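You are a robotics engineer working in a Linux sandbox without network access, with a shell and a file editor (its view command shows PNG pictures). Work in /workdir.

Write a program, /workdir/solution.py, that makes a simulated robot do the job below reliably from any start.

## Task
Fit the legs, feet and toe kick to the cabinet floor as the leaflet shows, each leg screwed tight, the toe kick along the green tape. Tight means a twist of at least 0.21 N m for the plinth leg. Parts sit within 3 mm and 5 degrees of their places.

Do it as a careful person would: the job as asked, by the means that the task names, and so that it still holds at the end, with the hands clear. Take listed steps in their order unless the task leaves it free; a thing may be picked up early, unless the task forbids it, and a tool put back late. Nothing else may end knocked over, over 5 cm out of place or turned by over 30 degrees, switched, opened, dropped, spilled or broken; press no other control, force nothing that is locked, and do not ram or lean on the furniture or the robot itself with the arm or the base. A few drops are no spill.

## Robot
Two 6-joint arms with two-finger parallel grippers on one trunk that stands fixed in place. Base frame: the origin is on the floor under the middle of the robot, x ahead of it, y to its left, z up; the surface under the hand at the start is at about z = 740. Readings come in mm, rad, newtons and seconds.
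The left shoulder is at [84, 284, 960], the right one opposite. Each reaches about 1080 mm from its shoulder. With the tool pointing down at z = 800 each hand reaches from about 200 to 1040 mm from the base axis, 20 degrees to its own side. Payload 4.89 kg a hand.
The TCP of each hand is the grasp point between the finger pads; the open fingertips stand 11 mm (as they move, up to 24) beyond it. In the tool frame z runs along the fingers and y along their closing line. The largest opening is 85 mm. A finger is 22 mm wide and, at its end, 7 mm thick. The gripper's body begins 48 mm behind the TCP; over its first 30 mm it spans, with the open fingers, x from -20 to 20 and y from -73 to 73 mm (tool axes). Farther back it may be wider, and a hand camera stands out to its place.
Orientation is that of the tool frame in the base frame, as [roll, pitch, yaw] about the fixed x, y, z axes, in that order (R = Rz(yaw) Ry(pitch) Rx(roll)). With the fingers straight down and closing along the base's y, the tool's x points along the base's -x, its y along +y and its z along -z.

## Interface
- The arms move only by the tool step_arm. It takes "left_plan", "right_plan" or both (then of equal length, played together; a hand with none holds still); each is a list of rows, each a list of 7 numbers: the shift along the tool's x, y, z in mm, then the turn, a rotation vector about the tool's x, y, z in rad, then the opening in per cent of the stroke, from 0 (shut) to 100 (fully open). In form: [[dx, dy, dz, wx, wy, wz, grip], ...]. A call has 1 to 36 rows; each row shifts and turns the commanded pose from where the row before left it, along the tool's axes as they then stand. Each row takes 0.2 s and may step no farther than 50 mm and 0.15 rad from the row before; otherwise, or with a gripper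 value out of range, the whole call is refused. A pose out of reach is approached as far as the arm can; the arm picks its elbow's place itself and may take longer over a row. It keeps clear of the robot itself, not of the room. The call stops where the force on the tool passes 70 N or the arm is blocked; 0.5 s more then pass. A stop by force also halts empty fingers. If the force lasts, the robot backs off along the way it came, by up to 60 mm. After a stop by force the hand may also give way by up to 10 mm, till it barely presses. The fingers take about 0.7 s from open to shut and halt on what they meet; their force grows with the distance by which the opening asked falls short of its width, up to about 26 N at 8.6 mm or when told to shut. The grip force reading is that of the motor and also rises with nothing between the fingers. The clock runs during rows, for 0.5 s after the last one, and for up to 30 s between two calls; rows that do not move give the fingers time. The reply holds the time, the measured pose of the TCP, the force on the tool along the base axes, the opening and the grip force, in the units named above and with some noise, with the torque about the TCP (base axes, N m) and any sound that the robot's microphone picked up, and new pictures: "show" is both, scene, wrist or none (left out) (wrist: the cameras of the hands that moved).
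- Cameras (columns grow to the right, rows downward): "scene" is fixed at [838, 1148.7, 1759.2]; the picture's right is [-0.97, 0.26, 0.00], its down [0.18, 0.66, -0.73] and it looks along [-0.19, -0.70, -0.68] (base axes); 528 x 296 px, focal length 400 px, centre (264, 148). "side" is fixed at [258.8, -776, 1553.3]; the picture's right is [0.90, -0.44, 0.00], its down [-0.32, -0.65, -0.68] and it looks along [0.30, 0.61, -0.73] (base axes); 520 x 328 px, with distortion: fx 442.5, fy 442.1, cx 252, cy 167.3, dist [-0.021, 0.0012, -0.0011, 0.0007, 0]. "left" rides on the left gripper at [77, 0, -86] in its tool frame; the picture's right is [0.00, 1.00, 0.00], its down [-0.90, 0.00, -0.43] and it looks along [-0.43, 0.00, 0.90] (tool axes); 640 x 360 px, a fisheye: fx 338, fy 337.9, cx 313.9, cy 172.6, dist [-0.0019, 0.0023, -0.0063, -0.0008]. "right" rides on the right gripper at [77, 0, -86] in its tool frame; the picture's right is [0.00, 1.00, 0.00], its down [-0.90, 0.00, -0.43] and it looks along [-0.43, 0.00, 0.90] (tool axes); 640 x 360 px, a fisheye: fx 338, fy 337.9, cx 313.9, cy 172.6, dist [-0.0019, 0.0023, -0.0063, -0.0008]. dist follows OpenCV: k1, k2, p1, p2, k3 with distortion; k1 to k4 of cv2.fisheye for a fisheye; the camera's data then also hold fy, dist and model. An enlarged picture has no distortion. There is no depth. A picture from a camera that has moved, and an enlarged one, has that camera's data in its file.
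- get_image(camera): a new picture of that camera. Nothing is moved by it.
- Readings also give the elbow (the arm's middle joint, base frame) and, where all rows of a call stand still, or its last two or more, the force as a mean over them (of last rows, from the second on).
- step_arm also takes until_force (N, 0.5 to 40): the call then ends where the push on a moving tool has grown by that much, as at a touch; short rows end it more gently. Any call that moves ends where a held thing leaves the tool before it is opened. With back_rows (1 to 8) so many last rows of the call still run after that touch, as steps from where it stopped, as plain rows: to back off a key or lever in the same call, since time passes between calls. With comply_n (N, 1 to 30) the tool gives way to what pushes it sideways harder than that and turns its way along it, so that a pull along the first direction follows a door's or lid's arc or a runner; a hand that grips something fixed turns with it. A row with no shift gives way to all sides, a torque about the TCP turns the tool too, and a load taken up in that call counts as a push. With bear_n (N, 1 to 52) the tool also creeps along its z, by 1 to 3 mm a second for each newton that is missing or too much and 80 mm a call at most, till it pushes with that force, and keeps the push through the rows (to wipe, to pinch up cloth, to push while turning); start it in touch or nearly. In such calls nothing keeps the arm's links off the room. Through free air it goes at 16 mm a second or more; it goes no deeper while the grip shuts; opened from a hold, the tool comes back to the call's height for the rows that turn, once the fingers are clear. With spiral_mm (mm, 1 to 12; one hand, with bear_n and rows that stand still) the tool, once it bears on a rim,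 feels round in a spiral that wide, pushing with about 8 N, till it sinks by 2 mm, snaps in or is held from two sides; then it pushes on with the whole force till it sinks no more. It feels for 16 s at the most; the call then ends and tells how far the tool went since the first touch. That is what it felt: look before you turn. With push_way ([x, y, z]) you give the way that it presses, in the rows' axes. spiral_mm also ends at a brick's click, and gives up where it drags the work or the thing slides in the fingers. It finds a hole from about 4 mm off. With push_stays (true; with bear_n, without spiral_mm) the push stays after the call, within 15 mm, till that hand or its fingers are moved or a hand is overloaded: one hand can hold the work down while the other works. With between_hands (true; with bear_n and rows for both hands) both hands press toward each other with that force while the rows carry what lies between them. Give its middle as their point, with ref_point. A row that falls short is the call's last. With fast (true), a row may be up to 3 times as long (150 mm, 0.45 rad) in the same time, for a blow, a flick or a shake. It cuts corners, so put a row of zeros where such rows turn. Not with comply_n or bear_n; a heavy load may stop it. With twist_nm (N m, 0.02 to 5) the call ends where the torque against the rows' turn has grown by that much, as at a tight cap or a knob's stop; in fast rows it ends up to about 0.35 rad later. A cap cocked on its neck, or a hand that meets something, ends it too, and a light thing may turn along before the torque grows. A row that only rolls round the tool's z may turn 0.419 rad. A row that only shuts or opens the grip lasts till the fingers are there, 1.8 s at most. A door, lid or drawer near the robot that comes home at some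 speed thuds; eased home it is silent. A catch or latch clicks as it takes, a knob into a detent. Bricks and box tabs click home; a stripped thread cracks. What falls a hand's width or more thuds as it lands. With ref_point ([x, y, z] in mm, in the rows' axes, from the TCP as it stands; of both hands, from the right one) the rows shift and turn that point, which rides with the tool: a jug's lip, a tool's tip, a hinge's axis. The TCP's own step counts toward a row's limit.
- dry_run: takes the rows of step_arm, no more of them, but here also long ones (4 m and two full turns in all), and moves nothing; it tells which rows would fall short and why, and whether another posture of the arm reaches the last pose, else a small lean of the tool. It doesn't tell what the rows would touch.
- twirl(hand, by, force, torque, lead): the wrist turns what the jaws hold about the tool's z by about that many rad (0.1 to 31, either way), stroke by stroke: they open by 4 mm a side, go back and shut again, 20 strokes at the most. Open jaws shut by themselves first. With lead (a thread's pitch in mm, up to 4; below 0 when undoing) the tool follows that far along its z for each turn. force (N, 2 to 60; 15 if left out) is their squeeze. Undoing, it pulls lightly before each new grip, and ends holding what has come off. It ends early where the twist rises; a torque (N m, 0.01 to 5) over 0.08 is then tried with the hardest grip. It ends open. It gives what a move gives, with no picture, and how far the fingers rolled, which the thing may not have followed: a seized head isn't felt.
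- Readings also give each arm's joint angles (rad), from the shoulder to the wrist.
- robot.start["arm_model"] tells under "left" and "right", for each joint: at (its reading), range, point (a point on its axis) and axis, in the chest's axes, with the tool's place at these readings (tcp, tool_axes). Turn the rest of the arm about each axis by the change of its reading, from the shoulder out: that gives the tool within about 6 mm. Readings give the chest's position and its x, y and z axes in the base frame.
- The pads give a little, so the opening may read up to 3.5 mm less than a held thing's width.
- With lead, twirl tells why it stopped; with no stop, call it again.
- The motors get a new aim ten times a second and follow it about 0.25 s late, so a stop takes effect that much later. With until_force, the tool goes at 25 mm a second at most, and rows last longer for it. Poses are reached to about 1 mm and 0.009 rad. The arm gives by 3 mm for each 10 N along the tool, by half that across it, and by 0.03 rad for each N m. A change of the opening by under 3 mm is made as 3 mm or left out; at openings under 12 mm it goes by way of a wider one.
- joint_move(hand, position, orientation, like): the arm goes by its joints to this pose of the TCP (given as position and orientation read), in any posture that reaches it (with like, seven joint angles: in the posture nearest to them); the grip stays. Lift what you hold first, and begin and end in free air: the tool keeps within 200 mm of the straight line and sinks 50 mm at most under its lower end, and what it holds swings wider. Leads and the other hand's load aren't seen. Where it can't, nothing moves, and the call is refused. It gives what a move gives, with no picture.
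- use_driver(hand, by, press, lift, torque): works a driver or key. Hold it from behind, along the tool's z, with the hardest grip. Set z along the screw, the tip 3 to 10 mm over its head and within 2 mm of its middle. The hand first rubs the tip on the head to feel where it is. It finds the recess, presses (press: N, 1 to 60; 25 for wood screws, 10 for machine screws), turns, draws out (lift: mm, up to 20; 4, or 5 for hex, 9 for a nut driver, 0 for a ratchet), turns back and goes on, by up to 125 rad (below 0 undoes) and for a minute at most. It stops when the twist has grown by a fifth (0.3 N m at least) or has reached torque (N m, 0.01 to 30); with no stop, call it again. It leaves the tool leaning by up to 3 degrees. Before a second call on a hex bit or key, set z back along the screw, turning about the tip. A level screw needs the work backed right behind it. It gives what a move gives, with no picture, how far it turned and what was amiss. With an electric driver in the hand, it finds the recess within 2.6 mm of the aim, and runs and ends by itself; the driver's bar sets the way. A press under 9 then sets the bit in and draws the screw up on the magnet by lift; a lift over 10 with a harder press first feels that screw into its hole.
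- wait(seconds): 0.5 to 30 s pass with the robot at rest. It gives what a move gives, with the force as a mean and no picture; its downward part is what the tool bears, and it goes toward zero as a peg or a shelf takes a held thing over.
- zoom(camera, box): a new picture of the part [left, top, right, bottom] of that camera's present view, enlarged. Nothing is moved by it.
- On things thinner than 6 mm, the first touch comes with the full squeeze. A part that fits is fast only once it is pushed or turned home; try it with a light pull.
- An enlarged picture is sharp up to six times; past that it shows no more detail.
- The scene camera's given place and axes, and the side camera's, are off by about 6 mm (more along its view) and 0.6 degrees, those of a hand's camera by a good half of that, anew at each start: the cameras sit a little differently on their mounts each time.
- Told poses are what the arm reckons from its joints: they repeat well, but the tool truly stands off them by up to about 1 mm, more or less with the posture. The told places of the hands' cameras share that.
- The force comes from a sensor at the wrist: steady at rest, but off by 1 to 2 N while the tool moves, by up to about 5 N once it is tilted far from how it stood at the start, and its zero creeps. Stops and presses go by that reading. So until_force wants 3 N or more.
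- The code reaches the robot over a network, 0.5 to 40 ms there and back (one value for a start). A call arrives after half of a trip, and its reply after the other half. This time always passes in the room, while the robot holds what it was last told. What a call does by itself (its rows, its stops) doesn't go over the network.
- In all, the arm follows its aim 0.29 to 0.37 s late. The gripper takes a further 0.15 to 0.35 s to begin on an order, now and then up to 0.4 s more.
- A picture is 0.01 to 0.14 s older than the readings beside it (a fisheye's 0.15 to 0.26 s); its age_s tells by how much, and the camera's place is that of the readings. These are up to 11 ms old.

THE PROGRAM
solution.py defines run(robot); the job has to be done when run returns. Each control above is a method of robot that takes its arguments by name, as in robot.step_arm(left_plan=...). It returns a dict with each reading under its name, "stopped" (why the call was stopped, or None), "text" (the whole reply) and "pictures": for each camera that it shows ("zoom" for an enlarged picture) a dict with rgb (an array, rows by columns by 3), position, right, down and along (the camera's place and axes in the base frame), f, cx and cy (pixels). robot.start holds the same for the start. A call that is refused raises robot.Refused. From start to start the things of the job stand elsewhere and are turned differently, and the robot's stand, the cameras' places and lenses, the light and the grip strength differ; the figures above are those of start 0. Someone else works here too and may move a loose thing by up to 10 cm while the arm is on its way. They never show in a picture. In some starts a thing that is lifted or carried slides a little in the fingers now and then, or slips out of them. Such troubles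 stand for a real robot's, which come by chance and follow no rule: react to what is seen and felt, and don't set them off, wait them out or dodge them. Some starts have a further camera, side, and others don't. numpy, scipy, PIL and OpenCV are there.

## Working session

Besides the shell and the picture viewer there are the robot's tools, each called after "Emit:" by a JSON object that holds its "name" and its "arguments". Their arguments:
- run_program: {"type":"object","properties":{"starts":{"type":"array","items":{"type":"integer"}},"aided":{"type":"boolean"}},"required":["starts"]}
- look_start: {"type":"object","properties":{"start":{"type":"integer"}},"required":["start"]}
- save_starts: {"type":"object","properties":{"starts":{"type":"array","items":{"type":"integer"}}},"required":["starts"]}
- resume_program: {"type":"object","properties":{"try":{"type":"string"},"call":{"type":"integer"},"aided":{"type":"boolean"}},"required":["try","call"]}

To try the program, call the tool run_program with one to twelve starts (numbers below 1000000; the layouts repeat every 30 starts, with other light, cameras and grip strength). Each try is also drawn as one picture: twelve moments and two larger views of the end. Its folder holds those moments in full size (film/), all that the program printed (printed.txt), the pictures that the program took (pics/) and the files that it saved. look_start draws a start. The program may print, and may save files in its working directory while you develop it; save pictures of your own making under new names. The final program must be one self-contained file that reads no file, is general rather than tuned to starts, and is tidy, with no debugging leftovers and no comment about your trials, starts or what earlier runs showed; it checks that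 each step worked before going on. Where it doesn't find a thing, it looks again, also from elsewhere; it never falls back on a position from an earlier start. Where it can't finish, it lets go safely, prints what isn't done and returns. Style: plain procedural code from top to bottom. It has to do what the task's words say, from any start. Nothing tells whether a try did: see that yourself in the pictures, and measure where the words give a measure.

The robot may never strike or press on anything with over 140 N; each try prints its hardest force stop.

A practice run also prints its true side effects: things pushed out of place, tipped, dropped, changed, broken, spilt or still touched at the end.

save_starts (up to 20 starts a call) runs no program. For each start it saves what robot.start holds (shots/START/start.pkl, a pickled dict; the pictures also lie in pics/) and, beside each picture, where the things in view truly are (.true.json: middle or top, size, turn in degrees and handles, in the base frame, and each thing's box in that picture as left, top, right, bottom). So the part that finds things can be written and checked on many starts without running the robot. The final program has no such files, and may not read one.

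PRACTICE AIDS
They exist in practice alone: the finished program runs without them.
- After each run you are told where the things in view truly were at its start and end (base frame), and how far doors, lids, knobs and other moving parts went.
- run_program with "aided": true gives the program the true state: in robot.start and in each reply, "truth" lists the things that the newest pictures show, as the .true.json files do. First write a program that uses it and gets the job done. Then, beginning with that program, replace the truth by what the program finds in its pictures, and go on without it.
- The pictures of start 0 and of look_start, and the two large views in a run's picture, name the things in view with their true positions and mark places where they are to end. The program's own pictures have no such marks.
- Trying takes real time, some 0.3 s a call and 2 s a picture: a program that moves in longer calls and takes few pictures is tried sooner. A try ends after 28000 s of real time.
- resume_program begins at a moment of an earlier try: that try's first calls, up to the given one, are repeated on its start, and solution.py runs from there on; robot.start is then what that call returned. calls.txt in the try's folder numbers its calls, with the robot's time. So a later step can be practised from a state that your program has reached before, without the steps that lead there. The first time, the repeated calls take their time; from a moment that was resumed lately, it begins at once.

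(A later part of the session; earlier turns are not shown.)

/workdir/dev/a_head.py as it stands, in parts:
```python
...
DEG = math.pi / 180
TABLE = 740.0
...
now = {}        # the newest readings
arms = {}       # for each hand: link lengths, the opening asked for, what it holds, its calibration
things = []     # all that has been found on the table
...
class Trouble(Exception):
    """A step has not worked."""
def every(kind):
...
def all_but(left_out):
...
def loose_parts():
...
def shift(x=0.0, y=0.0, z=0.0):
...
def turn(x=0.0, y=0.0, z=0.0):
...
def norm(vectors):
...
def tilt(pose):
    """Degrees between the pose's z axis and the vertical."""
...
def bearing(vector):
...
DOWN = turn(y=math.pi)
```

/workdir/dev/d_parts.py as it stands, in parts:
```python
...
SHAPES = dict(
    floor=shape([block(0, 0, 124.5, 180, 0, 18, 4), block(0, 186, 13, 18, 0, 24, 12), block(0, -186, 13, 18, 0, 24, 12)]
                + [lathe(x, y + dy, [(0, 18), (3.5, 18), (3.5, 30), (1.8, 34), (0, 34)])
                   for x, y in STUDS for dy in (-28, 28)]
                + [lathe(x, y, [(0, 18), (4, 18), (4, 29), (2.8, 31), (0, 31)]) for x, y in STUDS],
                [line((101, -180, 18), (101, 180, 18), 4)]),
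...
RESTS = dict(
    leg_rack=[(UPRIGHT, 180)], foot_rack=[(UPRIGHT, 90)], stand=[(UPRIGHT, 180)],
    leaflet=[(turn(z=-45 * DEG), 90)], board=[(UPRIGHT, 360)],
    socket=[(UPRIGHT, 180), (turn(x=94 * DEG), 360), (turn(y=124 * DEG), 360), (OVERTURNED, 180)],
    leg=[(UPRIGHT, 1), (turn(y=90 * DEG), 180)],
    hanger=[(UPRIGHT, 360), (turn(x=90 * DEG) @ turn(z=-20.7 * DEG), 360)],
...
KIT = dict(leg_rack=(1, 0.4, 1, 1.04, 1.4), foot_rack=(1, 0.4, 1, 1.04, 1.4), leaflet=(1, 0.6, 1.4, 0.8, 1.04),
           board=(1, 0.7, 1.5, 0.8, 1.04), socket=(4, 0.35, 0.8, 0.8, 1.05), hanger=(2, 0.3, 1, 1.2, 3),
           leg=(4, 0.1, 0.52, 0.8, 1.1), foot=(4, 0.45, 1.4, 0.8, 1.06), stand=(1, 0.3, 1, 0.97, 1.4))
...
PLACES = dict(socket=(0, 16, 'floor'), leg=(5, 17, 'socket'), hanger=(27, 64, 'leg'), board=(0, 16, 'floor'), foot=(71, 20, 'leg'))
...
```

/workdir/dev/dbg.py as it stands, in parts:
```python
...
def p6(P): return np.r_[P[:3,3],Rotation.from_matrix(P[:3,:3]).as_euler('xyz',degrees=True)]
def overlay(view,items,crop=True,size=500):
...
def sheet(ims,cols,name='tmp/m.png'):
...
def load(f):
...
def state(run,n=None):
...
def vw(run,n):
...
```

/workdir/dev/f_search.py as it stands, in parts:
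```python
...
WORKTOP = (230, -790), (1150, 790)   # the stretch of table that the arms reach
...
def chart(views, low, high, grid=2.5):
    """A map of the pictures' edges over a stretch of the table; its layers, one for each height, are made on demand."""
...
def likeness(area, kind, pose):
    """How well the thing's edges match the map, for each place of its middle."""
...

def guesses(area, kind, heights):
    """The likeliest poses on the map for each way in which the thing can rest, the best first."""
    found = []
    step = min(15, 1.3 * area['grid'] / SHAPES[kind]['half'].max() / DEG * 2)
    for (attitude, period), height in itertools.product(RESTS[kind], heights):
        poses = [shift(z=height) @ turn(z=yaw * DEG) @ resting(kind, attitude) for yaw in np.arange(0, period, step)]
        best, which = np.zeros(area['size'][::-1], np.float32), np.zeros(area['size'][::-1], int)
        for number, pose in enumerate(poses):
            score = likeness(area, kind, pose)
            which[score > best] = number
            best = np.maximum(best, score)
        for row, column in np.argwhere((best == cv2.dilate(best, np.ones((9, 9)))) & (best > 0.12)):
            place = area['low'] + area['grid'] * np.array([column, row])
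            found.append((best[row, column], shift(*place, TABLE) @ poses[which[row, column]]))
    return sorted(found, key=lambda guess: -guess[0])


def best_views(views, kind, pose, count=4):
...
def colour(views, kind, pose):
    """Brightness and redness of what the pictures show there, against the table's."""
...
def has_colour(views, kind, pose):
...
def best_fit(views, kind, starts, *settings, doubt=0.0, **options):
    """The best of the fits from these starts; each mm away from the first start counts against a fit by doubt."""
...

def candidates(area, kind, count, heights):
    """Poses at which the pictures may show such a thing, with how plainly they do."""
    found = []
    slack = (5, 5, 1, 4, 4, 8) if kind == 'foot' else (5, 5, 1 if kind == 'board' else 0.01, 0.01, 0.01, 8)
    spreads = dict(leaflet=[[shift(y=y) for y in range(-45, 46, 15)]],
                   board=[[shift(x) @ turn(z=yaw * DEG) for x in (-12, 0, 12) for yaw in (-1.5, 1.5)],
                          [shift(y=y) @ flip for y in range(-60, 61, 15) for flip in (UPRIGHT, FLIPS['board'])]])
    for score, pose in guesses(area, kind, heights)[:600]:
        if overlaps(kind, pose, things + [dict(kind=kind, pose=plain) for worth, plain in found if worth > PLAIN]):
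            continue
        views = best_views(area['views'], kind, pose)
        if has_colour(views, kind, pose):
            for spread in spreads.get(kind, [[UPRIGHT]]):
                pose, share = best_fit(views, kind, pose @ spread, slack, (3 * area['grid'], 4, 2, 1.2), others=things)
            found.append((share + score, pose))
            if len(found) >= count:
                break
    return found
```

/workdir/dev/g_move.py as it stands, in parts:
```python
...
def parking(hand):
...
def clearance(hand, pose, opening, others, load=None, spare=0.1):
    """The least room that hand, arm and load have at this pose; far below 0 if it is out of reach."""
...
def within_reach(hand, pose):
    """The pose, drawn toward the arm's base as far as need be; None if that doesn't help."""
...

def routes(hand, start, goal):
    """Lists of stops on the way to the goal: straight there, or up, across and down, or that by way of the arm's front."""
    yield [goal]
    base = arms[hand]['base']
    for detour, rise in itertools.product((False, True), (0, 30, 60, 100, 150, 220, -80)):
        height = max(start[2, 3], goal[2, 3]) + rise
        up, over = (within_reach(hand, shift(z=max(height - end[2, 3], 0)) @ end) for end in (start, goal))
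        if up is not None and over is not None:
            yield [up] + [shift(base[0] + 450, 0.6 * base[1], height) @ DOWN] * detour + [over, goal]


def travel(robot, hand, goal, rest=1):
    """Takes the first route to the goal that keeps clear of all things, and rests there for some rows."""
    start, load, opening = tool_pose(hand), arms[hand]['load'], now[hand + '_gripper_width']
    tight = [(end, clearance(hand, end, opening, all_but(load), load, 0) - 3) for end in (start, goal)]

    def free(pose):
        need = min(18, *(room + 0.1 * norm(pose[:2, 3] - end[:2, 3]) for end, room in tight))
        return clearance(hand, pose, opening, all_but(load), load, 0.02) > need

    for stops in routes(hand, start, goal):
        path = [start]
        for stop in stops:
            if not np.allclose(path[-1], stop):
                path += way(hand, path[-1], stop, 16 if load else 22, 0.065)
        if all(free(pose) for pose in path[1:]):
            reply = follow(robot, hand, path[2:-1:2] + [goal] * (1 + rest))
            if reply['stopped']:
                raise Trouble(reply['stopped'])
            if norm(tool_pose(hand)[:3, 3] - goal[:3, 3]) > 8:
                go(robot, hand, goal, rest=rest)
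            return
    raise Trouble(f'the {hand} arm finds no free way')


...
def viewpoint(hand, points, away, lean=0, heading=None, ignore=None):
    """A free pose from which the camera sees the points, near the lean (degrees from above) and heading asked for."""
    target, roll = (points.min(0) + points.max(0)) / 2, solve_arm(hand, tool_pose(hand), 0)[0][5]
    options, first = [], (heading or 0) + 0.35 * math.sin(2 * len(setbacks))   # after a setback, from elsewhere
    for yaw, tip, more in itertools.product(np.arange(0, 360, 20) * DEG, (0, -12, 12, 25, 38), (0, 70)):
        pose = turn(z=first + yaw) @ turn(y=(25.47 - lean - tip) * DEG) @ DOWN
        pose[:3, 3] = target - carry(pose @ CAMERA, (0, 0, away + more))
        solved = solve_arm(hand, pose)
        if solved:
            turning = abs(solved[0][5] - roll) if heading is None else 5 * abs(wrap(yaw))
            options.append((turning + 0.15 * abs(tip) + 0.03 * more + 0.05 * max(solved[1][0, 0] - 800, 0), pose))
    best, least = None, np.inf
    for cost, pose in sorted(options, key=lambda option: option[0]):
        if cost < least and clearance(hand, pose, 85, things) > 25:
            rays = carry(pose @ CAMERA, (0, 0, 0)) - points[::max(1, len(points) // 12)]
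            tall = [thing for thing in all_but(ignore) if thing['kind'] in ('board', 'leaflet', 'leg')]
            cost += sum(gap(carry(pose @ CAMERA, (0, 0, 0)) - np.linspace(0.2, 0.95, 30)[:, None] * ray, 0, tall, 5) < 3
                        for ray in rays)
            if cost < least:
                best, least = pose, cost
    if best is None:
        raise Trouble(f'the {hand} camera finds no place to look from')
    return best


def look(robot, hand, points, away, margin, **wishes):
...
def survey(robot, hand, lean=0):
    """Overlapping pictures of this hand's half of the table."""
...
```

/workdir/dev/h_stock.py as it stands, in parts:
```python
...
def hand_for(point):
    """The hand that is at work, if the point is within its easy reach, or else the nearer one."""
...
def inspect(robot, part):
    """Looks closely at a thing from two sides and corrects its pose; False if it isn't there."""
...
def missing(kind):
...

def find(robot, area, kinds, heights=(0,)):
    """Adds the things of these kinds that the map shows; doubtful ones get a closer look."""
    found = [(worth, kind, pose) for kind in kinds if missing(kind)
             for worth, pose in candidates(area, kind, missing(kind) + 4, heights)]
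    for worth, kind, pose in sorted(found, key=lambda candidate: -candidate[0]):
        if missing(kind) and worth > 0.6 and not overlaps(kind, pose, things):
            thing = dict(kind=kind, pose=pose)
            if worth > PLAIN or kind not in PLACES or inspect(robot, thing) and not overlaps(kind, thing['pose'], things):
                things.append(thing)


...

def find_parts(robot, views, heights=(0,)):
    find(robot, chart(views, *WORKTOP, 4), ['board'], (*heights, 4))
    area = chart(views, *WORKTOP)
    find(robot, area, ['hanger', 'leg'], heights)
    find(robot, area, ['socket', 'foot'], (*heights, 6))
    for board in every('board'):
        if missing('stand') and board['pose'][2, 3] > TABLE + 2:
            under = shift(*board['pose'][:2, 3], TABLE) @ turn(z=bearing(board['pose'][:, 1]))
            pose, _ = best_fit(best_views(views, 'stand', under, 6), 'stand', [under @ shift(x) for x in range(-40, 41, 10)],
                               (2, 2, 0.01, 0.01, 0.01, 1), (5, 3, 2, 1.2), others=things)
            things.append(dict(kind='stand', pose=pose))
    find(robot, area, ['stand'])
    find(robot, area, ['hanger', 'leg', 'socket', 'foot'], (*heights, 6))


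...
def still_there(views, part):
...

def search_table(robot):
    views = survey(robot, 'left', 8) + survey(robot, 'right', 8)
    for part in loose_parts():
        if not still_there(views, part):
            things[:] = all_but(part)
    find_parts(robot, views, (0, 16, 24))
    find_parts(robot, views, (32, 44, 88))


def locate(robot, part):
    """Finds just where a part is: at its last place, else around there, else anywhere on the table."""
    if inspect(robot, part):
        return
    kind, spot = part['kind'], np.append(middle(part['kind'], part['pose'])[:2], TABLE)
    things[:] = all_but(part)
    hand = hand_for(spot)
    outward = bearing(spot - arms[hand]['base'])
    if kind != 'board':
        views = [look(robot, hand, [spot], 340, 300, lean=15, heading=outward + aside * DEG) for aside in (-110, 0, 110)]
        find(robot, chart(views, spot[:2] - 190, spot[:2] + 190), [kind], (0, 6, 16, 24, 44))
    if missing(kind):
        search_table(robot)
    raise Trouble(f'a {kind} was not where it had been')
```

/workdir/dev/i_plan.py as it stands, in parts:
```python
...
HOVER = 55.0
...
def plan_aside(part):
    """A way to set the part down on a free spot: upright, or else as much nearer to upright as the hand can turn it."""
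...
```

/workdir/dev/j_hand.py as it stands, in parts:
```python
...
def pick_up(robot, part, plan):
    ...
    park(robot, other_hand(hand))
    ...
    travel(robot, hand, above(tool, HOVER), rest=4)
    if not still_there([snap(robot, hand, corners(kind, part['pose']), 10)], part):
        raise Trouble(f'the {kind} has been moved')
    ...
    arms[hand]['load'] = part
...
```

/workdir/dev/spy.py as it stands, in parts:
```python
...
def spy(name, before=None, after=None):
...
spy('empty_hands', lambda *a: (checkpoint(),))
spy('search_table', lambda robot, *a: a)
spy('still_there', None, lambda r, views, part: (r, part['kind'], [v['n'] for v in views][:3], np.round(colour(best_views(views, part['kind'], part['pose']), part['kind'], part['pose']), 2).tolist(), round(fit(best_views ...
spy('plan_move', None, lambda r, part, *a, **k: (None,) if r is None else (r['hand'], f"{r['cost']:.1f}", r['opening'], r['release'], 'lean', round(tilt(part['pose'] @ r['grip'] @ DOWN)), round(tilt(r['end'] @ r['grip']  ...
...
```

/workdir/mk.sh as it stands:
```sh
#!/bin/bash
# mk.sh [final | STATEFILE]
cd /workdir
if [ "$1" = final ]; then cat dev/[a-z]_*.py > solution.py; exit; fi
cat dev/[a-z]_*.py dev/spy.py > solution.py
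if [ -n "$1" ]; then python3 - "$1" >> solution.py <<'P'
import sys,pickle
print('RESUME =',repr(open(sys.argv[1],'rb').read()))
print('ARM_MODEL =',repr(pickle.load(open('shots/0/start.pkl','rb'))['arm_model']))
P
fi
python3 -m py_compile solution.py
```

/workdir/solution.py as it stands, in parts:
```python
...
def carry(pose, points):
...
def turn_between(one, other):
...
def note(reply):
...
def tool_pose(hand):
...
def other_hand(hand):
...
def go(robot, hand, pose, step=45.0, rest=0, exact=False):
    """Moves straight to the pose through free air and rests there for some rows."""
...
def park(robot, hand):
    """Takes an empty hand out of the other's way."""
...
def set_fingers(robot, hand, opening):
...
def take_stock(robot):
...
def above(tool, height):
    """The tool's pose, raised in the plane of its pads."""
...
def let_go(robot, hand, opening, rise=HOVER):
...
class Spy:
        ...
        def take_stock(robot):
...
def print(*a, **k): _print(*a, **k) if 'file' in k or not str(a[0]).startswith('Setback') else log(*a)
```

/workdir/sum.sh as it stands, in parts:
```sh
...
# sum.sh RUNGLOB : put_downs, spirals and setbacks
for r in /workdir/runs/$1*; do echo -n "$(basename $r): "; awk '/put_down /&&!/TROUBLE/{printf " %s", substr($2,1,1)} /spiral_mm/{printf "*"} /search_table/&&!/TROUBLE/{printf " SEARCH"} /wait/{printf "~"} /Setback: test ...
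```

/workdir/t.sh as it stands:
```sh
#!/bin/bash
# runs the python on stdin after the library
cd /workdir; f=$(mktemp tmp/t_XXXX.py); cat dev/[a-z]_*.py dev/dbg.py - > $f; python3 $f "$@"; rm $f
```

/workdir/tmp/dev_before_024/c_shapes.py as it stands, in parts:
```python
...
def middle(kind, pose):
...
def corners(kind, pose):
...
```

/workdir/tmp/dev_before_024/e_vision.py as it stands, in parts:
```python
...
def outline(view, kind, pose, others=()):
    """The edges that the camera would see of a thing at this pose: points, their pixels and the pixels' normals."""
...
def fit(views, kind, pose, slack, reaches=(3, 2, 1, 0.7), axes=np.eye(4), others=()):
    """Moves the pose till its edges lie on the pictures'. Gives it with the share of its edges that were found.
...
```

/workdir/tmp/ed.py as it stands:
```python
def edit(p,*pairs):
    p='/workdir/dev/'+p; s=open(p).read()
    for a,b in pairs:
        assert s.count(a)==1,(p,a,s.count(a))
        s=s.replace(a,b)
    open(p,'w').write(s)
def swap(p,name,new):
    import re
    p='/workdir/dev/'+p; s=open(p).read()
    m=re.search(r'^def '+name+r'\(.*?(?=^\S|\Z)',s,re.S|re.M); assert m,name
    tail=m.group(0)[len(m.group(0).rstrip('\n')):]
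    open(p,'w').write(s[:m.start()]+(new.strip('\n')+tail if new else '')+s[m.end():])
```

View /workdir/tmp/m.png

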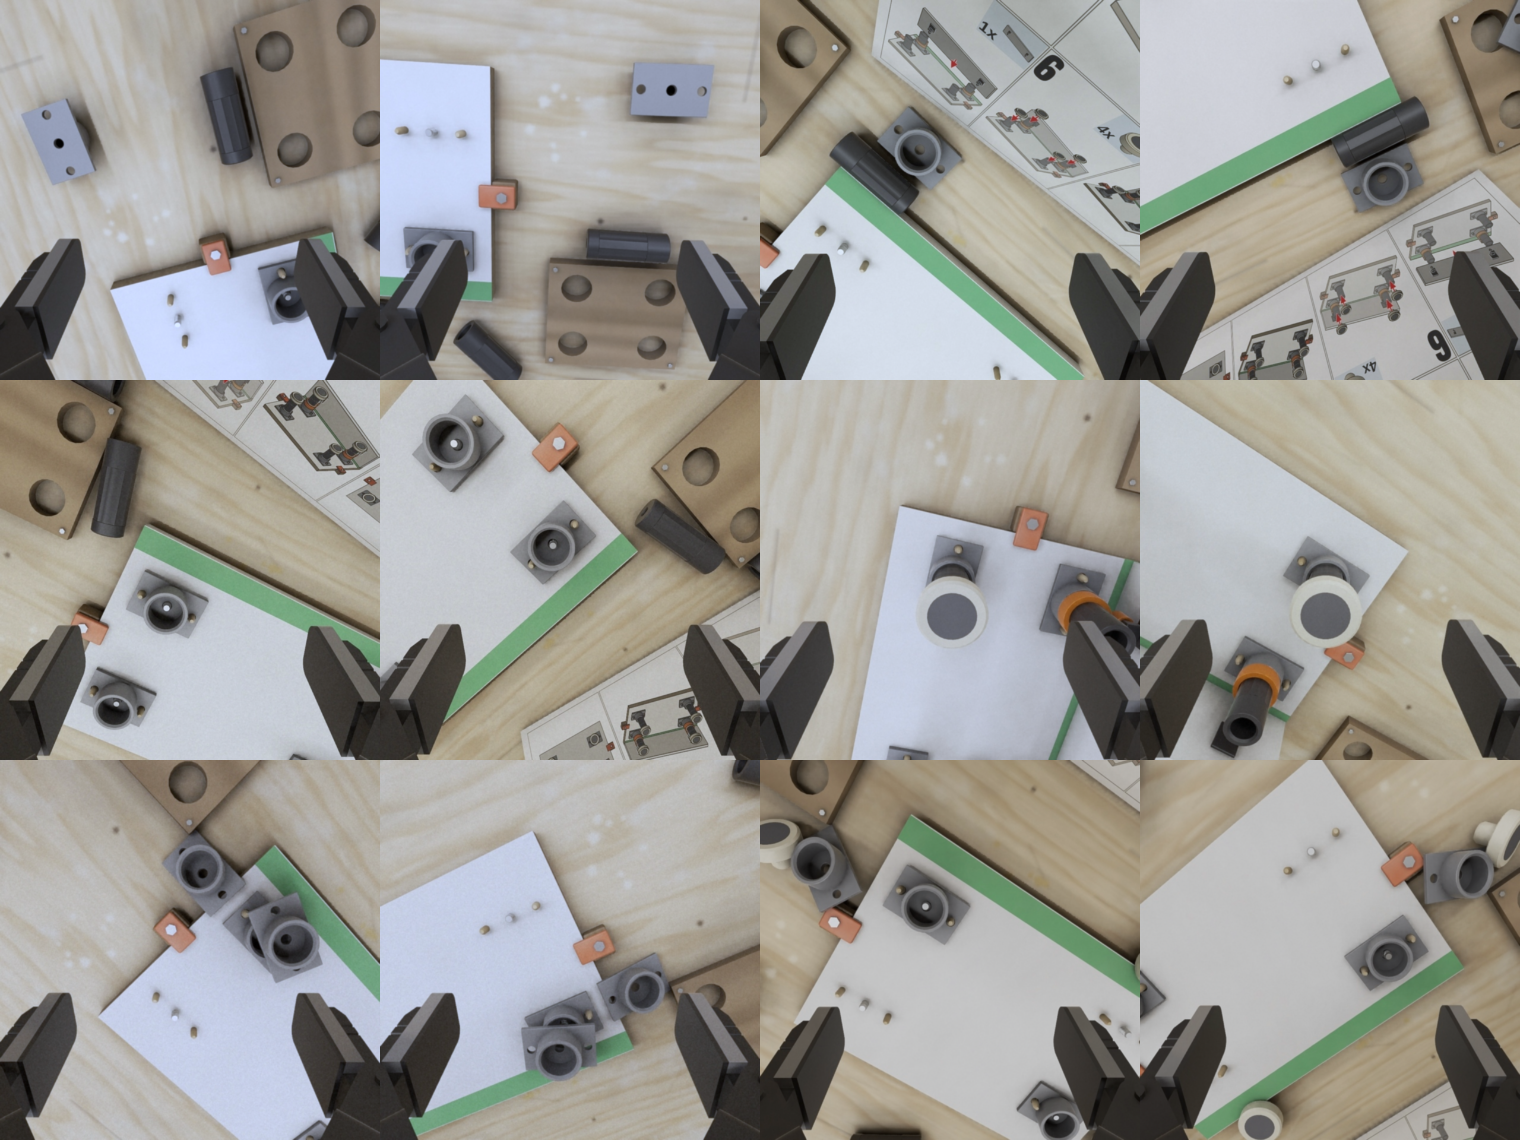

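```bash
cd /workdir; PYTHONPATH=tmp python3 - <<'E'
from ed import *
edit('d_parts.py',("socket=(4, 0.35, 0.8, 0.8, 1.05)","socket=(4, 0.35, 0.95, 0.8, 1.05)"))
edit('f_search.py',
("def guesses(area, kind, heights):","def guesses(area, kind, heights, askew):"),
("""    for (attitude, period), height in itertools.product(RESTS[kind], heights):
""","""    leaning = [(turn(y=lean * DEG) @ turn(z=spin * DEG), 360)
               for lean in range(15, 180, 19) for spin in range(0, RESTS[kind][0][1], 45)]
    for (attitude, period), height in itertools.product(leaning if askew else RESTS[kind], heights):
"""),
("def candidates(area, kind, count, heights):","def candidates(area, kind, count, heights, askew=False):"),
("""    slack = (5, 5, 1, 4, 4, 8) if kind == 'foot' else (5, 5, 1 if kind == 'board' else 0.01, 0.01, 0.01, 8)
""","""    slack = (5, 5, 1, 4, 4, 8) if askew or kind == 'foot' else (5, 5, 1 if kind == 'board' else 0.01, 0.01, 0.01, 8)
"""),
("guesses(area, kind, heights)[:600]","guesses(area, kind, heights, askew)[:600]"))
edit('h_stock.py',
("def find(robot, area, kinds, heights=(0,)):","def find(robot, area, kinds, heights=(0,), askew=False):"),
("missing(kind) + 4, heights)]","missing(kind) + 4, heights, askew)]"),
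("""def find_parts(robot, views, heights=(0,)):
    find(robot, chart(views, *WORKTOP, 4), ['board'], (*heights, 4))
    area = chart(views, *WORKTOP)
""","""def find_parts(robot, views, stretch=WORKTOP, heights=(0,)):
    find(robot, chart(views, *WORKTOP, 4), ['board'], (*heights, 4))
    area = chart(views, *stretch)
"""))
swap('h_stock.py','still_there','''def likeness_at_rest(views, part):
    """The share of a part's edges that the pictures show where it was last seen."""
    kind, pose = part['kind'], part['pose']
    return fit(best_views(views, kind, pose), kind, pose, (1, 1, 1, 1, 1, 1), (2, 1.2), others=all_but(part))[1]
''')
swap('h_stock.py','search_table','''def search(robot, kind):
    """Looks for a lost part: around its last place, all over the table, and then for one that lies askew."""
    spot = now.get('lost ' + kind, every('floor')[0]['pose'][:3, 3])
    hand, near = hand_for(spot), (spot[:2] - 190, spot[:2] + 190)
    outward = bearing(spot - arms[hand]['base'])
    close = [look(robot, hand, [spot], 340, 300, lean=15, heading=outward + aside * DEG) for aside in (-110, 0, 110)]
    forget_moved(close, [part for part in loose_parts() if norm(part['pose'][:3, 3] - spot) < 130])
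    find_parts(robot, close, near, (0, 16, 24, 44))
    if any(map(missing, PLACES)):
        wide = survey(robot, 'left', 8) + survey(robot, 'right', 8)
        forget_moved(wide, loose_parts())
        find_parts(robot, wide, WORKTOP, (0, 16, 24))
        find_parts(robot, wide, WORKTOP, (32, 44, 88))
    if missing(kind) and kind != 'board':
        close += [look(robot, hand, [spot], 340, 300, lean=28, heading=outward + aside * DEG) for aside in (-55, 55, 180)]
        find(robot, chart(close, *near), [kind], (0, 12, 24), askew=True)
''')
swap('h_stock.py','likeness_at_rest','''def still_there(views, part, least):
    """Whether the pictures show that share of a part's edges where it was last seen."""
    return fit(views, part['kind'], part['pose'], (1, 1, 1, 1, 1, 1), (2, 1.2), others=all_but(part))[1] > least


def forget(part):
    things[:] = all_but(part)
    now['lost ' + part['kind']] = np.append(middle(part['kind'], part['pose'])[:2], TABLE)


def forget_moved(views, parts):
    for part in parts:
        best = best_views(views, part['kind'], part['pose'])
        if not still_there(best, part, 0.55 if has_colour(best, part['kind'], part['pose']) else 0.8):
            forget(part)
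''')
swap('h_stock.py','locate','''def locate(robot, part):
    """Finds just where a part is; if it has gone from its last place, the plan has to be made anew."""
    if not inspect(robot, part):
        forget(part)
        search(robot, part['kind'])
        raise Trouble(f'a {part["kind"]} was not where it had been')
''')
edit('k_job.py',("        search_table(robot)\n        raise Trouble(f'a {kind} is missing')","        search(robot, kind)\n        raise Trouble(f'a {kind} was missing')"))
edit('j_hand.py',("corners(kind, part['pose']), 10)], part):","corners(kind, part['pose']), 10)], part, 0.42):"))
edit('g_move.py',("""            tall = [thing for thing in all_but(ignore) if thing['kind'] in ('board', 'leaflet', 'leg')]
""",""),("""    best, least = None, np.inf
    for cost, pose in sorted""","""    tall = [thing for thing in all_but(ignore) if corners(thing['kind'], thing['pose'])[:, 2].max() > TABLE + 70]
    best, least = None, np.inf
    for cost, pose in sorted"""))
edit('spy.py',("spy('search_table', lambda robot, *a: a)","spy('search', lambda robot, *a: a)\nspy('survey', lambda robot, *a: a)"),
("lambda r, views, part: (r, part['kind']","lambda r, views, part, least: (r, part['kind']"))
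E
sed -i 's#/search_table/&&!/TROUBLE/#/survey left 8/#' sum.sh
cat runs/02[024]*/log.txt runs/019*/log.txt| awk '/^ *pick_up/{p=1} p&&/=still_there/{p=0; print $2,$3,$(NF-1)}' | sort -k3 -n | awk '$3<0.75' | tr '\n' ';'
export OMP_NUM_THREADS=1; ./t.sh <<'E'
cases=pickle.load(open('tmp/cases.pkl','rb'))
for i,extra in ((73,[]),(73,[206,207]),(4,[]),(35,[])):
    c=cases[i]; state(c['run']); things[:]=c['things']; kind=c['kind']; t0=time.time()
    V=[vw(c['run'],n) for n in c['views']+extra]
    C=sorted(candidates(chart(V,c['spot']-190,c['spot']+190),kind,5,(0,12,24),True),key=lambda x:-x[0])
    print(i,[(round(float(w),2),middle(kind,P).round().tolist(),round(float(tilt(P)))) for w,P in C],round(time.time()-t0))
E
```

```text
False socket 0.06;False socket 0.08;False leg 0.1;False leg 0.12;False leg 0.14;False foot 0.24;False foot 0.24;False foot 0.25;False foot 0.29;False foot 0.29;False hanger 0.31;False leg 0.34;False socket 0.36;False socket 0.39;False foot 0.41;False hanger 0.44;False hanger 0.45;False socket 0.46;False socket 0.48;False socket 0.49;True foot 0.56;True socket 0.56;True board 0.64;True board 0.65;True board 0.65;True board 0.65;True board 0.66;True board 0.66;True board 0.66;True board 0.66;True board 0.66;True board 0.66;True board 0.67;True board 0.67;True board 0.67;True board 0.67;True board 0.68;True board 0.68;True board 0.68;True board 0.68;True board 0.69;True board 0.69;True board 0.69;True board 0.7;True board 0.7;True board 0.7;True board 0.71;73 [] 11
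73 [] 11
4 [(1.18, [631.0, 147.0, 765.0], 20), (1.11, [631.0, 145.0, 765.0], 25), (0.61, [702.0, 45.0, 775.0], 146), (0.56, [703.0, 6.0, 774.0], 147), (0.51, [703.0, 42.0, 787.0], 152)] 60
35 [(1.29, [749.0, 180.0, 763.0], 16), (1.05, [762.0, 85.0, 779.0], 176), (0.76, [769.0, 85.0, 796.0], 31), (0.75, [768.0, 82.0, 797.0], 32), (0.7, [767.0, 81.0, 797.0], 31)] 58
```

```bash
cd /workdir; export OMP_NUM_THREADS=1; ./t.sh <<'E'
cases=pickle.load(open('tmp/cases.pkl','rb'))
c=cases[73]; state(c['run']); things[:]=c['things']; kind='foot'
V=[vw(c['run'],n) for n in (206,207,208,209,210)]
starts=[shift(743,4,774)@turn(z=y*DEG)@turn(y=109*DEG)@shift(*-SHAPES[kind]['middle']) for y in range(0,360,10)]
P,s=best_fit(V[:2],kind,starts,(4,4,4,5,5,6),(6,4,2,1.2),others=things); print(p6(P),s,tilt(P),corners(kind,P)[:,2].min())
for v in V[2:]: print(len(outline(v,kind,P,things)[0]),len(outline(v,kind,P)[0]),fit([v],kind,P,(1,)*6,(2,1.2),others=things)[1],colour([v],kind,P))
A=chart(V[2:],c['spot']-190,c['spot']+190)
G=guesses(A,kind,(0,12,24),True); print(len(G),[(round(float(s),2),middle(kind,Q).round()) for s,Q in G[:5]])
m=middle(kind,P); L=likeness(A,kind,shift(-m[0],-m[1],-TABLE)@P); col,row=((m[:2]-A['low'])/2.5).round().astype(int); print(L[row-1:row+2,col-1:col+2].max(),L.max())
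sheet([overlay(v,[(kind,P)],True,400) for v in V[2:]],3)
E
```

```text
[746.71 -12.05 783.3  173.93  77.25 -99.67] 0.489266037940979 102.67256054586144 752.001099225358
46 243 0.15192911028862 (np.float64(0.5779524696033747), np.float64(0.9839531813747207))
165 195 0.2811344861984253 (np.float64(0.9579845634501147), np.float64(1.0131538403776208))
217 224 0.16511353850364685 (np.float64(0.8810415779344716), np.float64(1.0240614829585435))
53 [(0.18, array([837., -53., 765.])), (0.17, array([702., 102., 758.])), (0.17, array([839.,  -8., 765.])), (0.17, array([872., -40., 765.])), (0.17, array([834., -45., 777.]))]
0.02737000783284505 0.08685603864265211
```

View /workdir/tmp/m.png

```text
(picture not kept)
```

```bash
cd /workdir; export OMP_NUM_THREADS=1; ./t.sh <<'E'
cases=pickle.load(open('tmp/cases.pkl','rb'))
c=cases[73]; state(c['run']); things[:]=c['things']; kind='foot'
V=[vw(c['run'],n) for n in (206,207,208,209,210)]
starts=[shift(743,4,791)@turn(z=y*DEG)@turn(y=109*DEG)@shift(*-SHAPES[kind]['middle']) for y in range(0,360,10)]
P,s=best_fit(V,kind,starts,(4,4,4,5,5,6),(6,4,2,1.2),others=things); print(p6(P),s,tilt(P),corners(kind,P)[:,2].min())
for v in V[2:]: print(len(outline(v,kind,P,things)[0]),len(outline(v,kind,P)[0]),fit([v],kind,P,(1,)*6,(2,1.2),others=things)[1],colour([v],kind,P))
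for W in (V[2:],V[3:]):
  A=chart(W,c['spot']-190,c['spot']+190)
  G=guesses(A,kind,(0,12,24),True); print(len(G),[(k,round(float(s),2),middle(kind,Q).round(),round(tilt(Q))) for k,(s,Q) in enumerate(G) if norm(middle(kind,Q)-middle(kind,P))<25])
  m=middle(kind,P); L=likeness(A,kind,shift(-m[0],-m[1],-TABLE)@P); col,row=((m[:2]-A['low'])/2.5).round().astype(int); print(L[row-1:row+2,col-1:col+2].max(),L.max())
part=dict(kind=kind,pose=P); things.append(part); now['left_position']=parking('left')[:3,3]
pl=plan_aside(part); print(pl and (pl['cost'],tilt(pl['end'])))
E
```

```text
[ 739.83  -10.68  797.19  170.06   69.66 -113.68] 0.7994714379310608 110.02029399077198 762.9665166395969
38 176 0.4725859761238098 (np.float64(0.5828385601369668), np.float64(0.9838045458402669))
188 216 0.6982619166374207 (np.float64(0.9503203183203937), np.float64(1.014240628531271))
218 218 0.7440841197967529 (np.float64(0.9080842816648307), np.float64(1.0230910785159657))
53 []
0.05873728733436734 0.06261418379989325
52 [(28, 0.14, array([764.,  -3., 789.]), 91)]
0.08604735954135072 0.08604735954135072
(np.float64(7.640042114678109), np.float64(70.0))
```

```bash
cd /workdir; PYTHONPATH=tmp python3 - <<'E'
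from ed import *
swap('g_move.py','routes','''def routes(hand, start, goal):
    """Lists of stops on the way to the goal: straight there, or up, across and down, if need be with a detour."""
    yield [goal]
    base = arms[hand]['base']
    sidesteps = (0, 0), (-25, 0), (25, 0), (0, -25), (0, 25)
    for aside, detour, rise in itertools.product(sidesteps, (False, True), (0, 30, 60, 100, 150, 220, -80)):
        height = max(start[2, 3], goal[2, 3]) + rise
        up, over = (within_reach(hand, shift(z=max(height - end[2, 3], 0)) @ end) for end in (shift(*aside) @ start, goal))
        if up is not None and over is not None:
            yield [up] + [shift(base[0] + 450, 0.6 * base[1], height) @ DOWN] * detour + [over, goal]
''')
edit('g_move.py',("""    def free(pose):
        need = min(18, ""","""    def free(pose, margin):
        need = min(margin, """),
("    for stops in routes(hand, start, goal):","    for margin, stops in itertools.product((18, 2), routes(hand, start, goal)):"),
("if all(free(pose) for","if all(free(pose, margin) for"))
E
export OMP_NUM_THREADS=1; ./t.sh <<'E'
state('024_start186',745)
part=arms['right']['load']; T=shift(z=HOVER)@part['pose']@part['grip']
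for h,P in (('right',T),('left',parking('left'))):
    now[h+'_position']=P[:3,3]-arms[h]['correction']; now[h+'_orientation']=Rotation.from_matrix(P[:3,:3]).as_euler('xyz')
now['right_gripper_width']=50
def follow(robot,hand,poses,**k):
    print(len(poses),[round(float(clearance(hand,P,50,all_but(part),part,0))) for P in poses]); now[hand+'_position']=poses[-1][:3,3]; return dict(stopped=None)
E_=shift(523.2,-325,775.6); E_[:3,:3]=Rotation.from_euler('xyz',[-177.1,5,-149.9],degrees=True).as_matrix()
t=time.time(); travel(None,'right',shift(z=30)@E_@part['grip']); print(time.time()-t)
E
```

```text
30 [4, 11, 25, 30, 30, 30, 30, 30, 30, 30, 30, 30, 30, 30, 30, 30, 30, 30, 30, 30, 30, 30, 30, 30, 30, 30, 30, 30, 18, 18]
0.40579962730407715
```

```bash
cd /workdir; grep -h twirl runs/024_start192/log.txt | cut -c1-420 | tail -4; grep -h twirl runs/02[024]*/log.txt | sed -E "s/.*w [0-9.]+ //; s/[0-9]+\.[0-9]+/X/g; s/[0-9]+/N/g" | sort | uniq -c | sort -rn | cut -c1-300; grep -E "fit_part" runs/024_start192/log.txt | grep -v TROUBLE| awk '{print $2,$NF}' | tr '\n' ' '; cat runs/02[024]*/log.txt | grep -o "heard: [a-z, ]*" | sort | uniq -c
```

```text
   #446 t=1393 (77) twirl r n=0 {'by': 31, 'force': 15, 'torque': 0.28, 'lead': 1.25} [ 677.8 -205.9  846.6] F [-0.5 -0.2  0. ] w 47.3 ['fingers rolled: 18.5', 'strokes: 7']
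   #447 t=1442 (66) twirl r n=0 {'by': 31, 'force': 15, 'torque': 0.28, 'lead': 1.25} [ 678.2 -204.6  845.7] F [-0.2 -0.4  0.2] w 46.3 ['fingers rolled: 6.65', 'strokes: 5', 'stopped: the twist at the wrist rose to the torque asked for']
   #481 t=1587 (73) twirl l n=0 {'by': 31, 'force': 15, 'torque': 0.28, 'lead': 1.25} [678.1  45.3 846.5] F [0.  1.6 1.5] w 47.6 ['fingers rolled: 18.151', 'strokes: 7']
   #482 t=1636 (59) twirl l n=0 {'by': 31, 'force': 15, 'torque': 0.28, 'lead': 1.25} [677.9  45.6 847.4] F [0.3 1.9 1.4] w 47.3 ['fingers rolled: 6.65', 'strokes: 5', 'stopped: the twist at the wrist rose to the torque asked for']
     80 ['fingers rolled: X', 'strokes: N']
     79 ['fingers rolled: X', 'strokes: N', 'stopped: the twist at the wrist rose to the torque asked for']
socket state89 socket state114 socket state135 socket state157 socket state181 socket state191 socket state203 socket state225 leg state249 leg state284 leg state318 leg state329 leg state359 leg state370 leg state405 leg state419 leg state454 hanger state489 hanger state515 board state559 foot state588 foot state612 foot state634 foot state656 foot state692 foot state703      37 heard: thud
      4 heard: thud, thud
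      1 heard: thud, thud, thud
```

```bash
cd /workdir; ./mk.sh runs/024_start192/v/state489.pkl; cat >> solution.py <<'E'
def assemble(robot):
    take_stock(robot)
    for leg, sign in zip(every('leg'), (1, 1, -1, -1)):
        seat = leg['seat']; hand = hand_for(seat[:3, 3])
        tool = shift(*carry(seat, (0, 0, 86))) @ turn(z=bearing(seat[:3, 3] - arms[hand]['base'])) @ DOWN
        park(robot, other_hand(hand)); set_fingers(robot, hand, 52); travel(robot, hand, above(tool, HOVER))
        go(robot, hand, tool, 10, exact=True); set_fingers(robot, hand, 0); note(robot.wait(seconds=1))
        T0, m0, out = tool_pose(hand), now[hand + '_moment'][2], []
        for k in range(26):
            r = note(robot.step_arm(**{hand + '_plan': [[0, 0, 0, 0, 0, sign * (0.008 if k < 12 else 0.04), 0]] + [[0] * 7] * 2}))
            out.append(f"{turn_between(T0, tool_pose(hand))[2] / DEG:.1f}:{r[hand + '_moment'][2] - m0:.2f}" + ('!' + r['text'].split('heard')[1][:20] if 'heard' in r['text'] else ''))
        print(sign, ' '.join(out))
        let_go(robot, hand, 52)
E
```

```text
(no output)
```

Emit:
{"name": "resume_program", "arguments": {"try": "024_start192", "call": 489}}

```text
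start 192: the program ran to its end; ended at 1855 s after 142 calls; force stops 0; side effects: none; picture: runs/025_start192/film.png
truly, at the start (base frame, mm): leg socket middle [620.0, 179.0, 753.0], turned 161.0 degrees; glide foot middle [857.0, -614.0, 757.0], turned 101.0 degrees; leg socket middle [663.0, 386.0, 753.0], turned -117.0 degrees; glide foot middle [901.0, -155.0, 757.0], turned -81.0 degrees; leg socket middle [939.0, 88.0, 753.0], turned -132.0 degrees; glide foot middle [593.0, -201.0, 757.0], turned -35.0 degrees; leg socket middle [869.0, 449.0, 753.0], turned 45.0 degrees; glide foot middle [819.0, -274.0, 757.0], turned -3.0 degrees; toe kick hanger middle [1002.0, -350.0, 748.0], turned -143.0 degrees; toe kick hanger middle [638.0, -337.0, 748.0], turned 117.0 degrees; toe kick board middle [790.0, -511.0, 794.0], turned 180.0 degrees; plinth leg middle [691.0, 278.0, 756.0], turned -53.0 degrees; plinth leg middle [720.0, 206.0, 756.0], turned 47.0 degrees; plinth leg middle [514.0, 221.0, 756.0], turned -115.0 degrees; plinth leg middle [532.0, 340.0, 756.0], turned 22.0 degrees
truly, at the end (base frame, mm): leg socket middle [678.0, 45.0, 771.0], turned -90.0 degrees; glide foot middle [857.0, -614.0, 757.0], turned 101.0 degrees; leg socket middle [802.0, 45.0, 771.0], turned -90.0 degrees; glide foot middle [901.0, -155.0, 757.0], turned -81.0 degrees; leg socket middle [678.0, -205.0, 771.0], turned -89.0 degrees; glide foot middle [593.0, -201.0, 757.0], turned -35.0 degrees; leg socket middle [802.0, -205.0, 771.0], turned -90.0 degrees; glide foot middle [525.0, 75.0, 757.0], turned 177.0 degrees; toe kick hanger middle [1002.0, -350.0, 748.0], turned -143.0 degrees; toe kick hanger middle [638.0, -337.0, 748.0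], turned 117.0 degrees; toe kick board middle [790.0, -511.0, 794.0], turned 180.0 degrees; plinth leg middle [802.0, 45.0, 806.0], turned -172.0 degrees; plinth leg middle [678.0, -205.0, 806.0], turned -143.0 degrees; plinth leg middle [802.0, -205.0, 806.0], turned 83.0 degrees; plinth leg middle [678.0, 45.0, 806.0], turned 145.0 degrees
1 0.2:0.10 0.5:0.15 0.9:0.01 1.3:0.13 1.8:0.05 2.2:-0.07 2.9:0.06 3.3:-0.02 3.5:0.05 4.1:0.23 4.4:-0.03 4.9:0.29 6.8:0.44 8.7:0.59 11.2:0.46 13.3:0.53 16.0:0.38 18.3:0.38 20.9:0.37 23.1:0.29 25.3:0.24 27.9:0.17 30.2:0.17 32.7:0.05 34.5:0.29 36.5:0.39
1 0.2:0.40 0.4:0.41 0.6:0.34 1.5:0.28 1.7:0.36 2.5:0.38 2.8:0.13 3.4:0.30 3.9:0.21 4.3:0.20 4.8:0.28 5.3:0.20 7.0:0.58 9.4:0.71 11.2:0.82 13.6:0.71 15.9:0.58 18.3:0.52 20.8:0.54 23.0:0.56 25.5:0.48 27.9:0.50 30.1:0.41 32.5:0.28 35.1:0.23 36.7:0.47
-1 -0.1:-0.36 -0.5:-0.56 -0.7:-0.28 -1.2:-0.43 -1.7:-0.29 -2.2:-0.41 -2.7:-0.37 -3.2:-0.50 -3.7:-0.36 -4.0:-0.15 -4.5:-0.45 -5.0:-0.34 -7.1:-0.38 -9.5:-0.41 -12.1:-0.34 -14.5:-0.15 -16.7:-0.26 -19.3:-0.17 -20.8:-0.30 -23.0:-0.55 -25.2:-0.56 -27.4:-0.58 -29.7:-0.57 -32.2:-0.35 -34.8:-0.50 -37.2:-0.35
-1 0.0:0.11 -0.4:-0.25 -0.8:-0.20 -1.2:-0.20 -1.6:-0.08 -2.1:-0.21 -2.6:-0.08 -2.9:-0.28 -3.4:-0.20 -3.9:-0.04 -4.5:-0.11 -4.9:-0.19 -7.2:-0.20 -9.8:-0.17 -11.8:-0.08 -14.6:0.02 -16.8:0.07 -19.2:0.06 -21.5:0.19 -23.6:-0.07 -25.6:-0.19 -27.5:-0.26 -29.6:-0.48 -32.1:-0.40 -34.6:-0.34 -37.1:-0.20
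Not fitted: 2 x hanger, 1 x board, 4 x foot
real 234 cpu 2 MB 86
```

```bash
cd /workdir; ./mk.sh runs/024_start192/v/state489.pkl; cat >> solution.py <<'E'
def assemble(robot):
    take_stock(robot)
    def twist(hand): return np.mean([note(robot.wait(seconds=0.5))[hand + '_moment'][2] for k in range(10)])
    for leg in every('leg'):
        seat = leg['seat']; hand = hand_for(seat[:3, 3])
        tool = shift(*carry(seat, (0, 0, 86))) @ turn(z=bearing(seat[:3, 3] - arms[hand]['base'])) @ DOWN
        park(robot, other_hand(hand)); set_fingers(robot, hand, 52); travel(robot, hand, above(tool, HOVER))
        out = []
        for angle in (0.12, 0.25):
            go(robot, hand, tool, 10, exact=True); set_fingers(robot, hand, 0)
            note(robot.step_arm(**{hand + '_plan': [[0, 0, 0, 0, 0, angle / 4, 0]] * 4}))
            m = twist(hand); set_fingers(robot, hand, 52); out.append(round(float(m - twist(hand)), 2))
        print(seat[:2, 3], out)
        let_go(robot, hand, 52)
E
```

```text
(no output)
```

Emit:
{"name": "resume_program", "arguments": {"try": "024_start192", "call": 489}}

```text
start 192: the program ran to its end; ended at 1910 s after 221 calls; force stops 0; side effects: none; picture: runs/026_start192/film.png
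truly, at the start (base frame, mm): leg socket middle [620.0, 179.0, 753.0], turned 161.0 degrees; glide foot middle [857.0, -614.0, 757.0], turned 101.0 degrees; leg socket middle [663.0, 386.0, 753.0], turned -117.0 degrees; glide foot middle [901.0, -155.0, 757.0], turned -81.0 degrees; leg socket middle [939.0, 88.0, 753.0], turned -132.0 degrees; glide foot middle [593.0, -201.0, 757.0], turned -35.0 degrees; leg socket middle [869.0, 449.0, 753.0], turned 45.0 degrees; glide foot middle [819.0, -274.0, 757.0], turned -3.0 degrees; toe kick hanger middle [1002.0, -350.0, 748.0], turned -143.0 degrees; toe kick hanger middle [638.0, -337.0, 748.0], turned 117.0 degrees; toe kick board middle [790.0, -511.0, 794.0], turned 180.0 degrees; plinth leg middle [691.0, 278.0, 756.0], turned -53.0 degrees; plinth leg middle [720.0, 206.0, 756.0], turned 47.0 degrees; plinth leg middle [514.0, 221.0, 756.0], turned -115.0 degrees; plinth leg middle [532.0, 340.0, 756.0], turned 22.0 degrees
truly, at the end (base frame, mm): leg socket middle [678.0, 45.0, 771.0], turned -90.0 degrees; glide foot middle [857.0, -614.0, 757.0], turned 101.0 degrees; leg socket middle [802.0, 45.0, 771.0], turned -90.0 degrees; glide foot middle [901.0, -155.0, 757.0], turned -81.0 degrees; leg socket middle [678.0, -205.0, 771.0], turned -90.0 degrees; glide foot middle [593.0, -201.0, 757.0], turned -35.0 degrees; leg socket middle [802.0, -205.0, 771.0], turned -90.0 degrees; glide foot middle [525.0, 75.0, 757.0], turned 177.0 degrees; toe kick hanger middle [1002.0, -350.0, 748.0], turned -143.0 degrees; toe kick hanger middle [638.0, -337.0, 748.0], turned 117.0 degrees; toe kick board middle [790.0, -511.0, 794.0], turned 180.0 degrees; plinth leg middle [802.0, 45.0, 806.0], turned -171.0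 degrees; plinth leg middle [678.0, -205.0, 806.0], turned -154.0 degrees; plinth leg middle [802.0, -205.0, 806.0], turned 84.0 degrees; plinth leg middle [678.0, 45.0, 806.0], turned 136.0 degrees
[ 801.9 -205. ] [-0.06, 0.23]
[801.8  45. ] [-0.04, 0.27]
[ 677.9 -205.1] [-0.0, 0.25]
[677.8  44.9] [0.12, 0.19]
Not fitted: 2 x hanger, 1 x board, 4 x foot
real 266 cpu 1 MB 87
```

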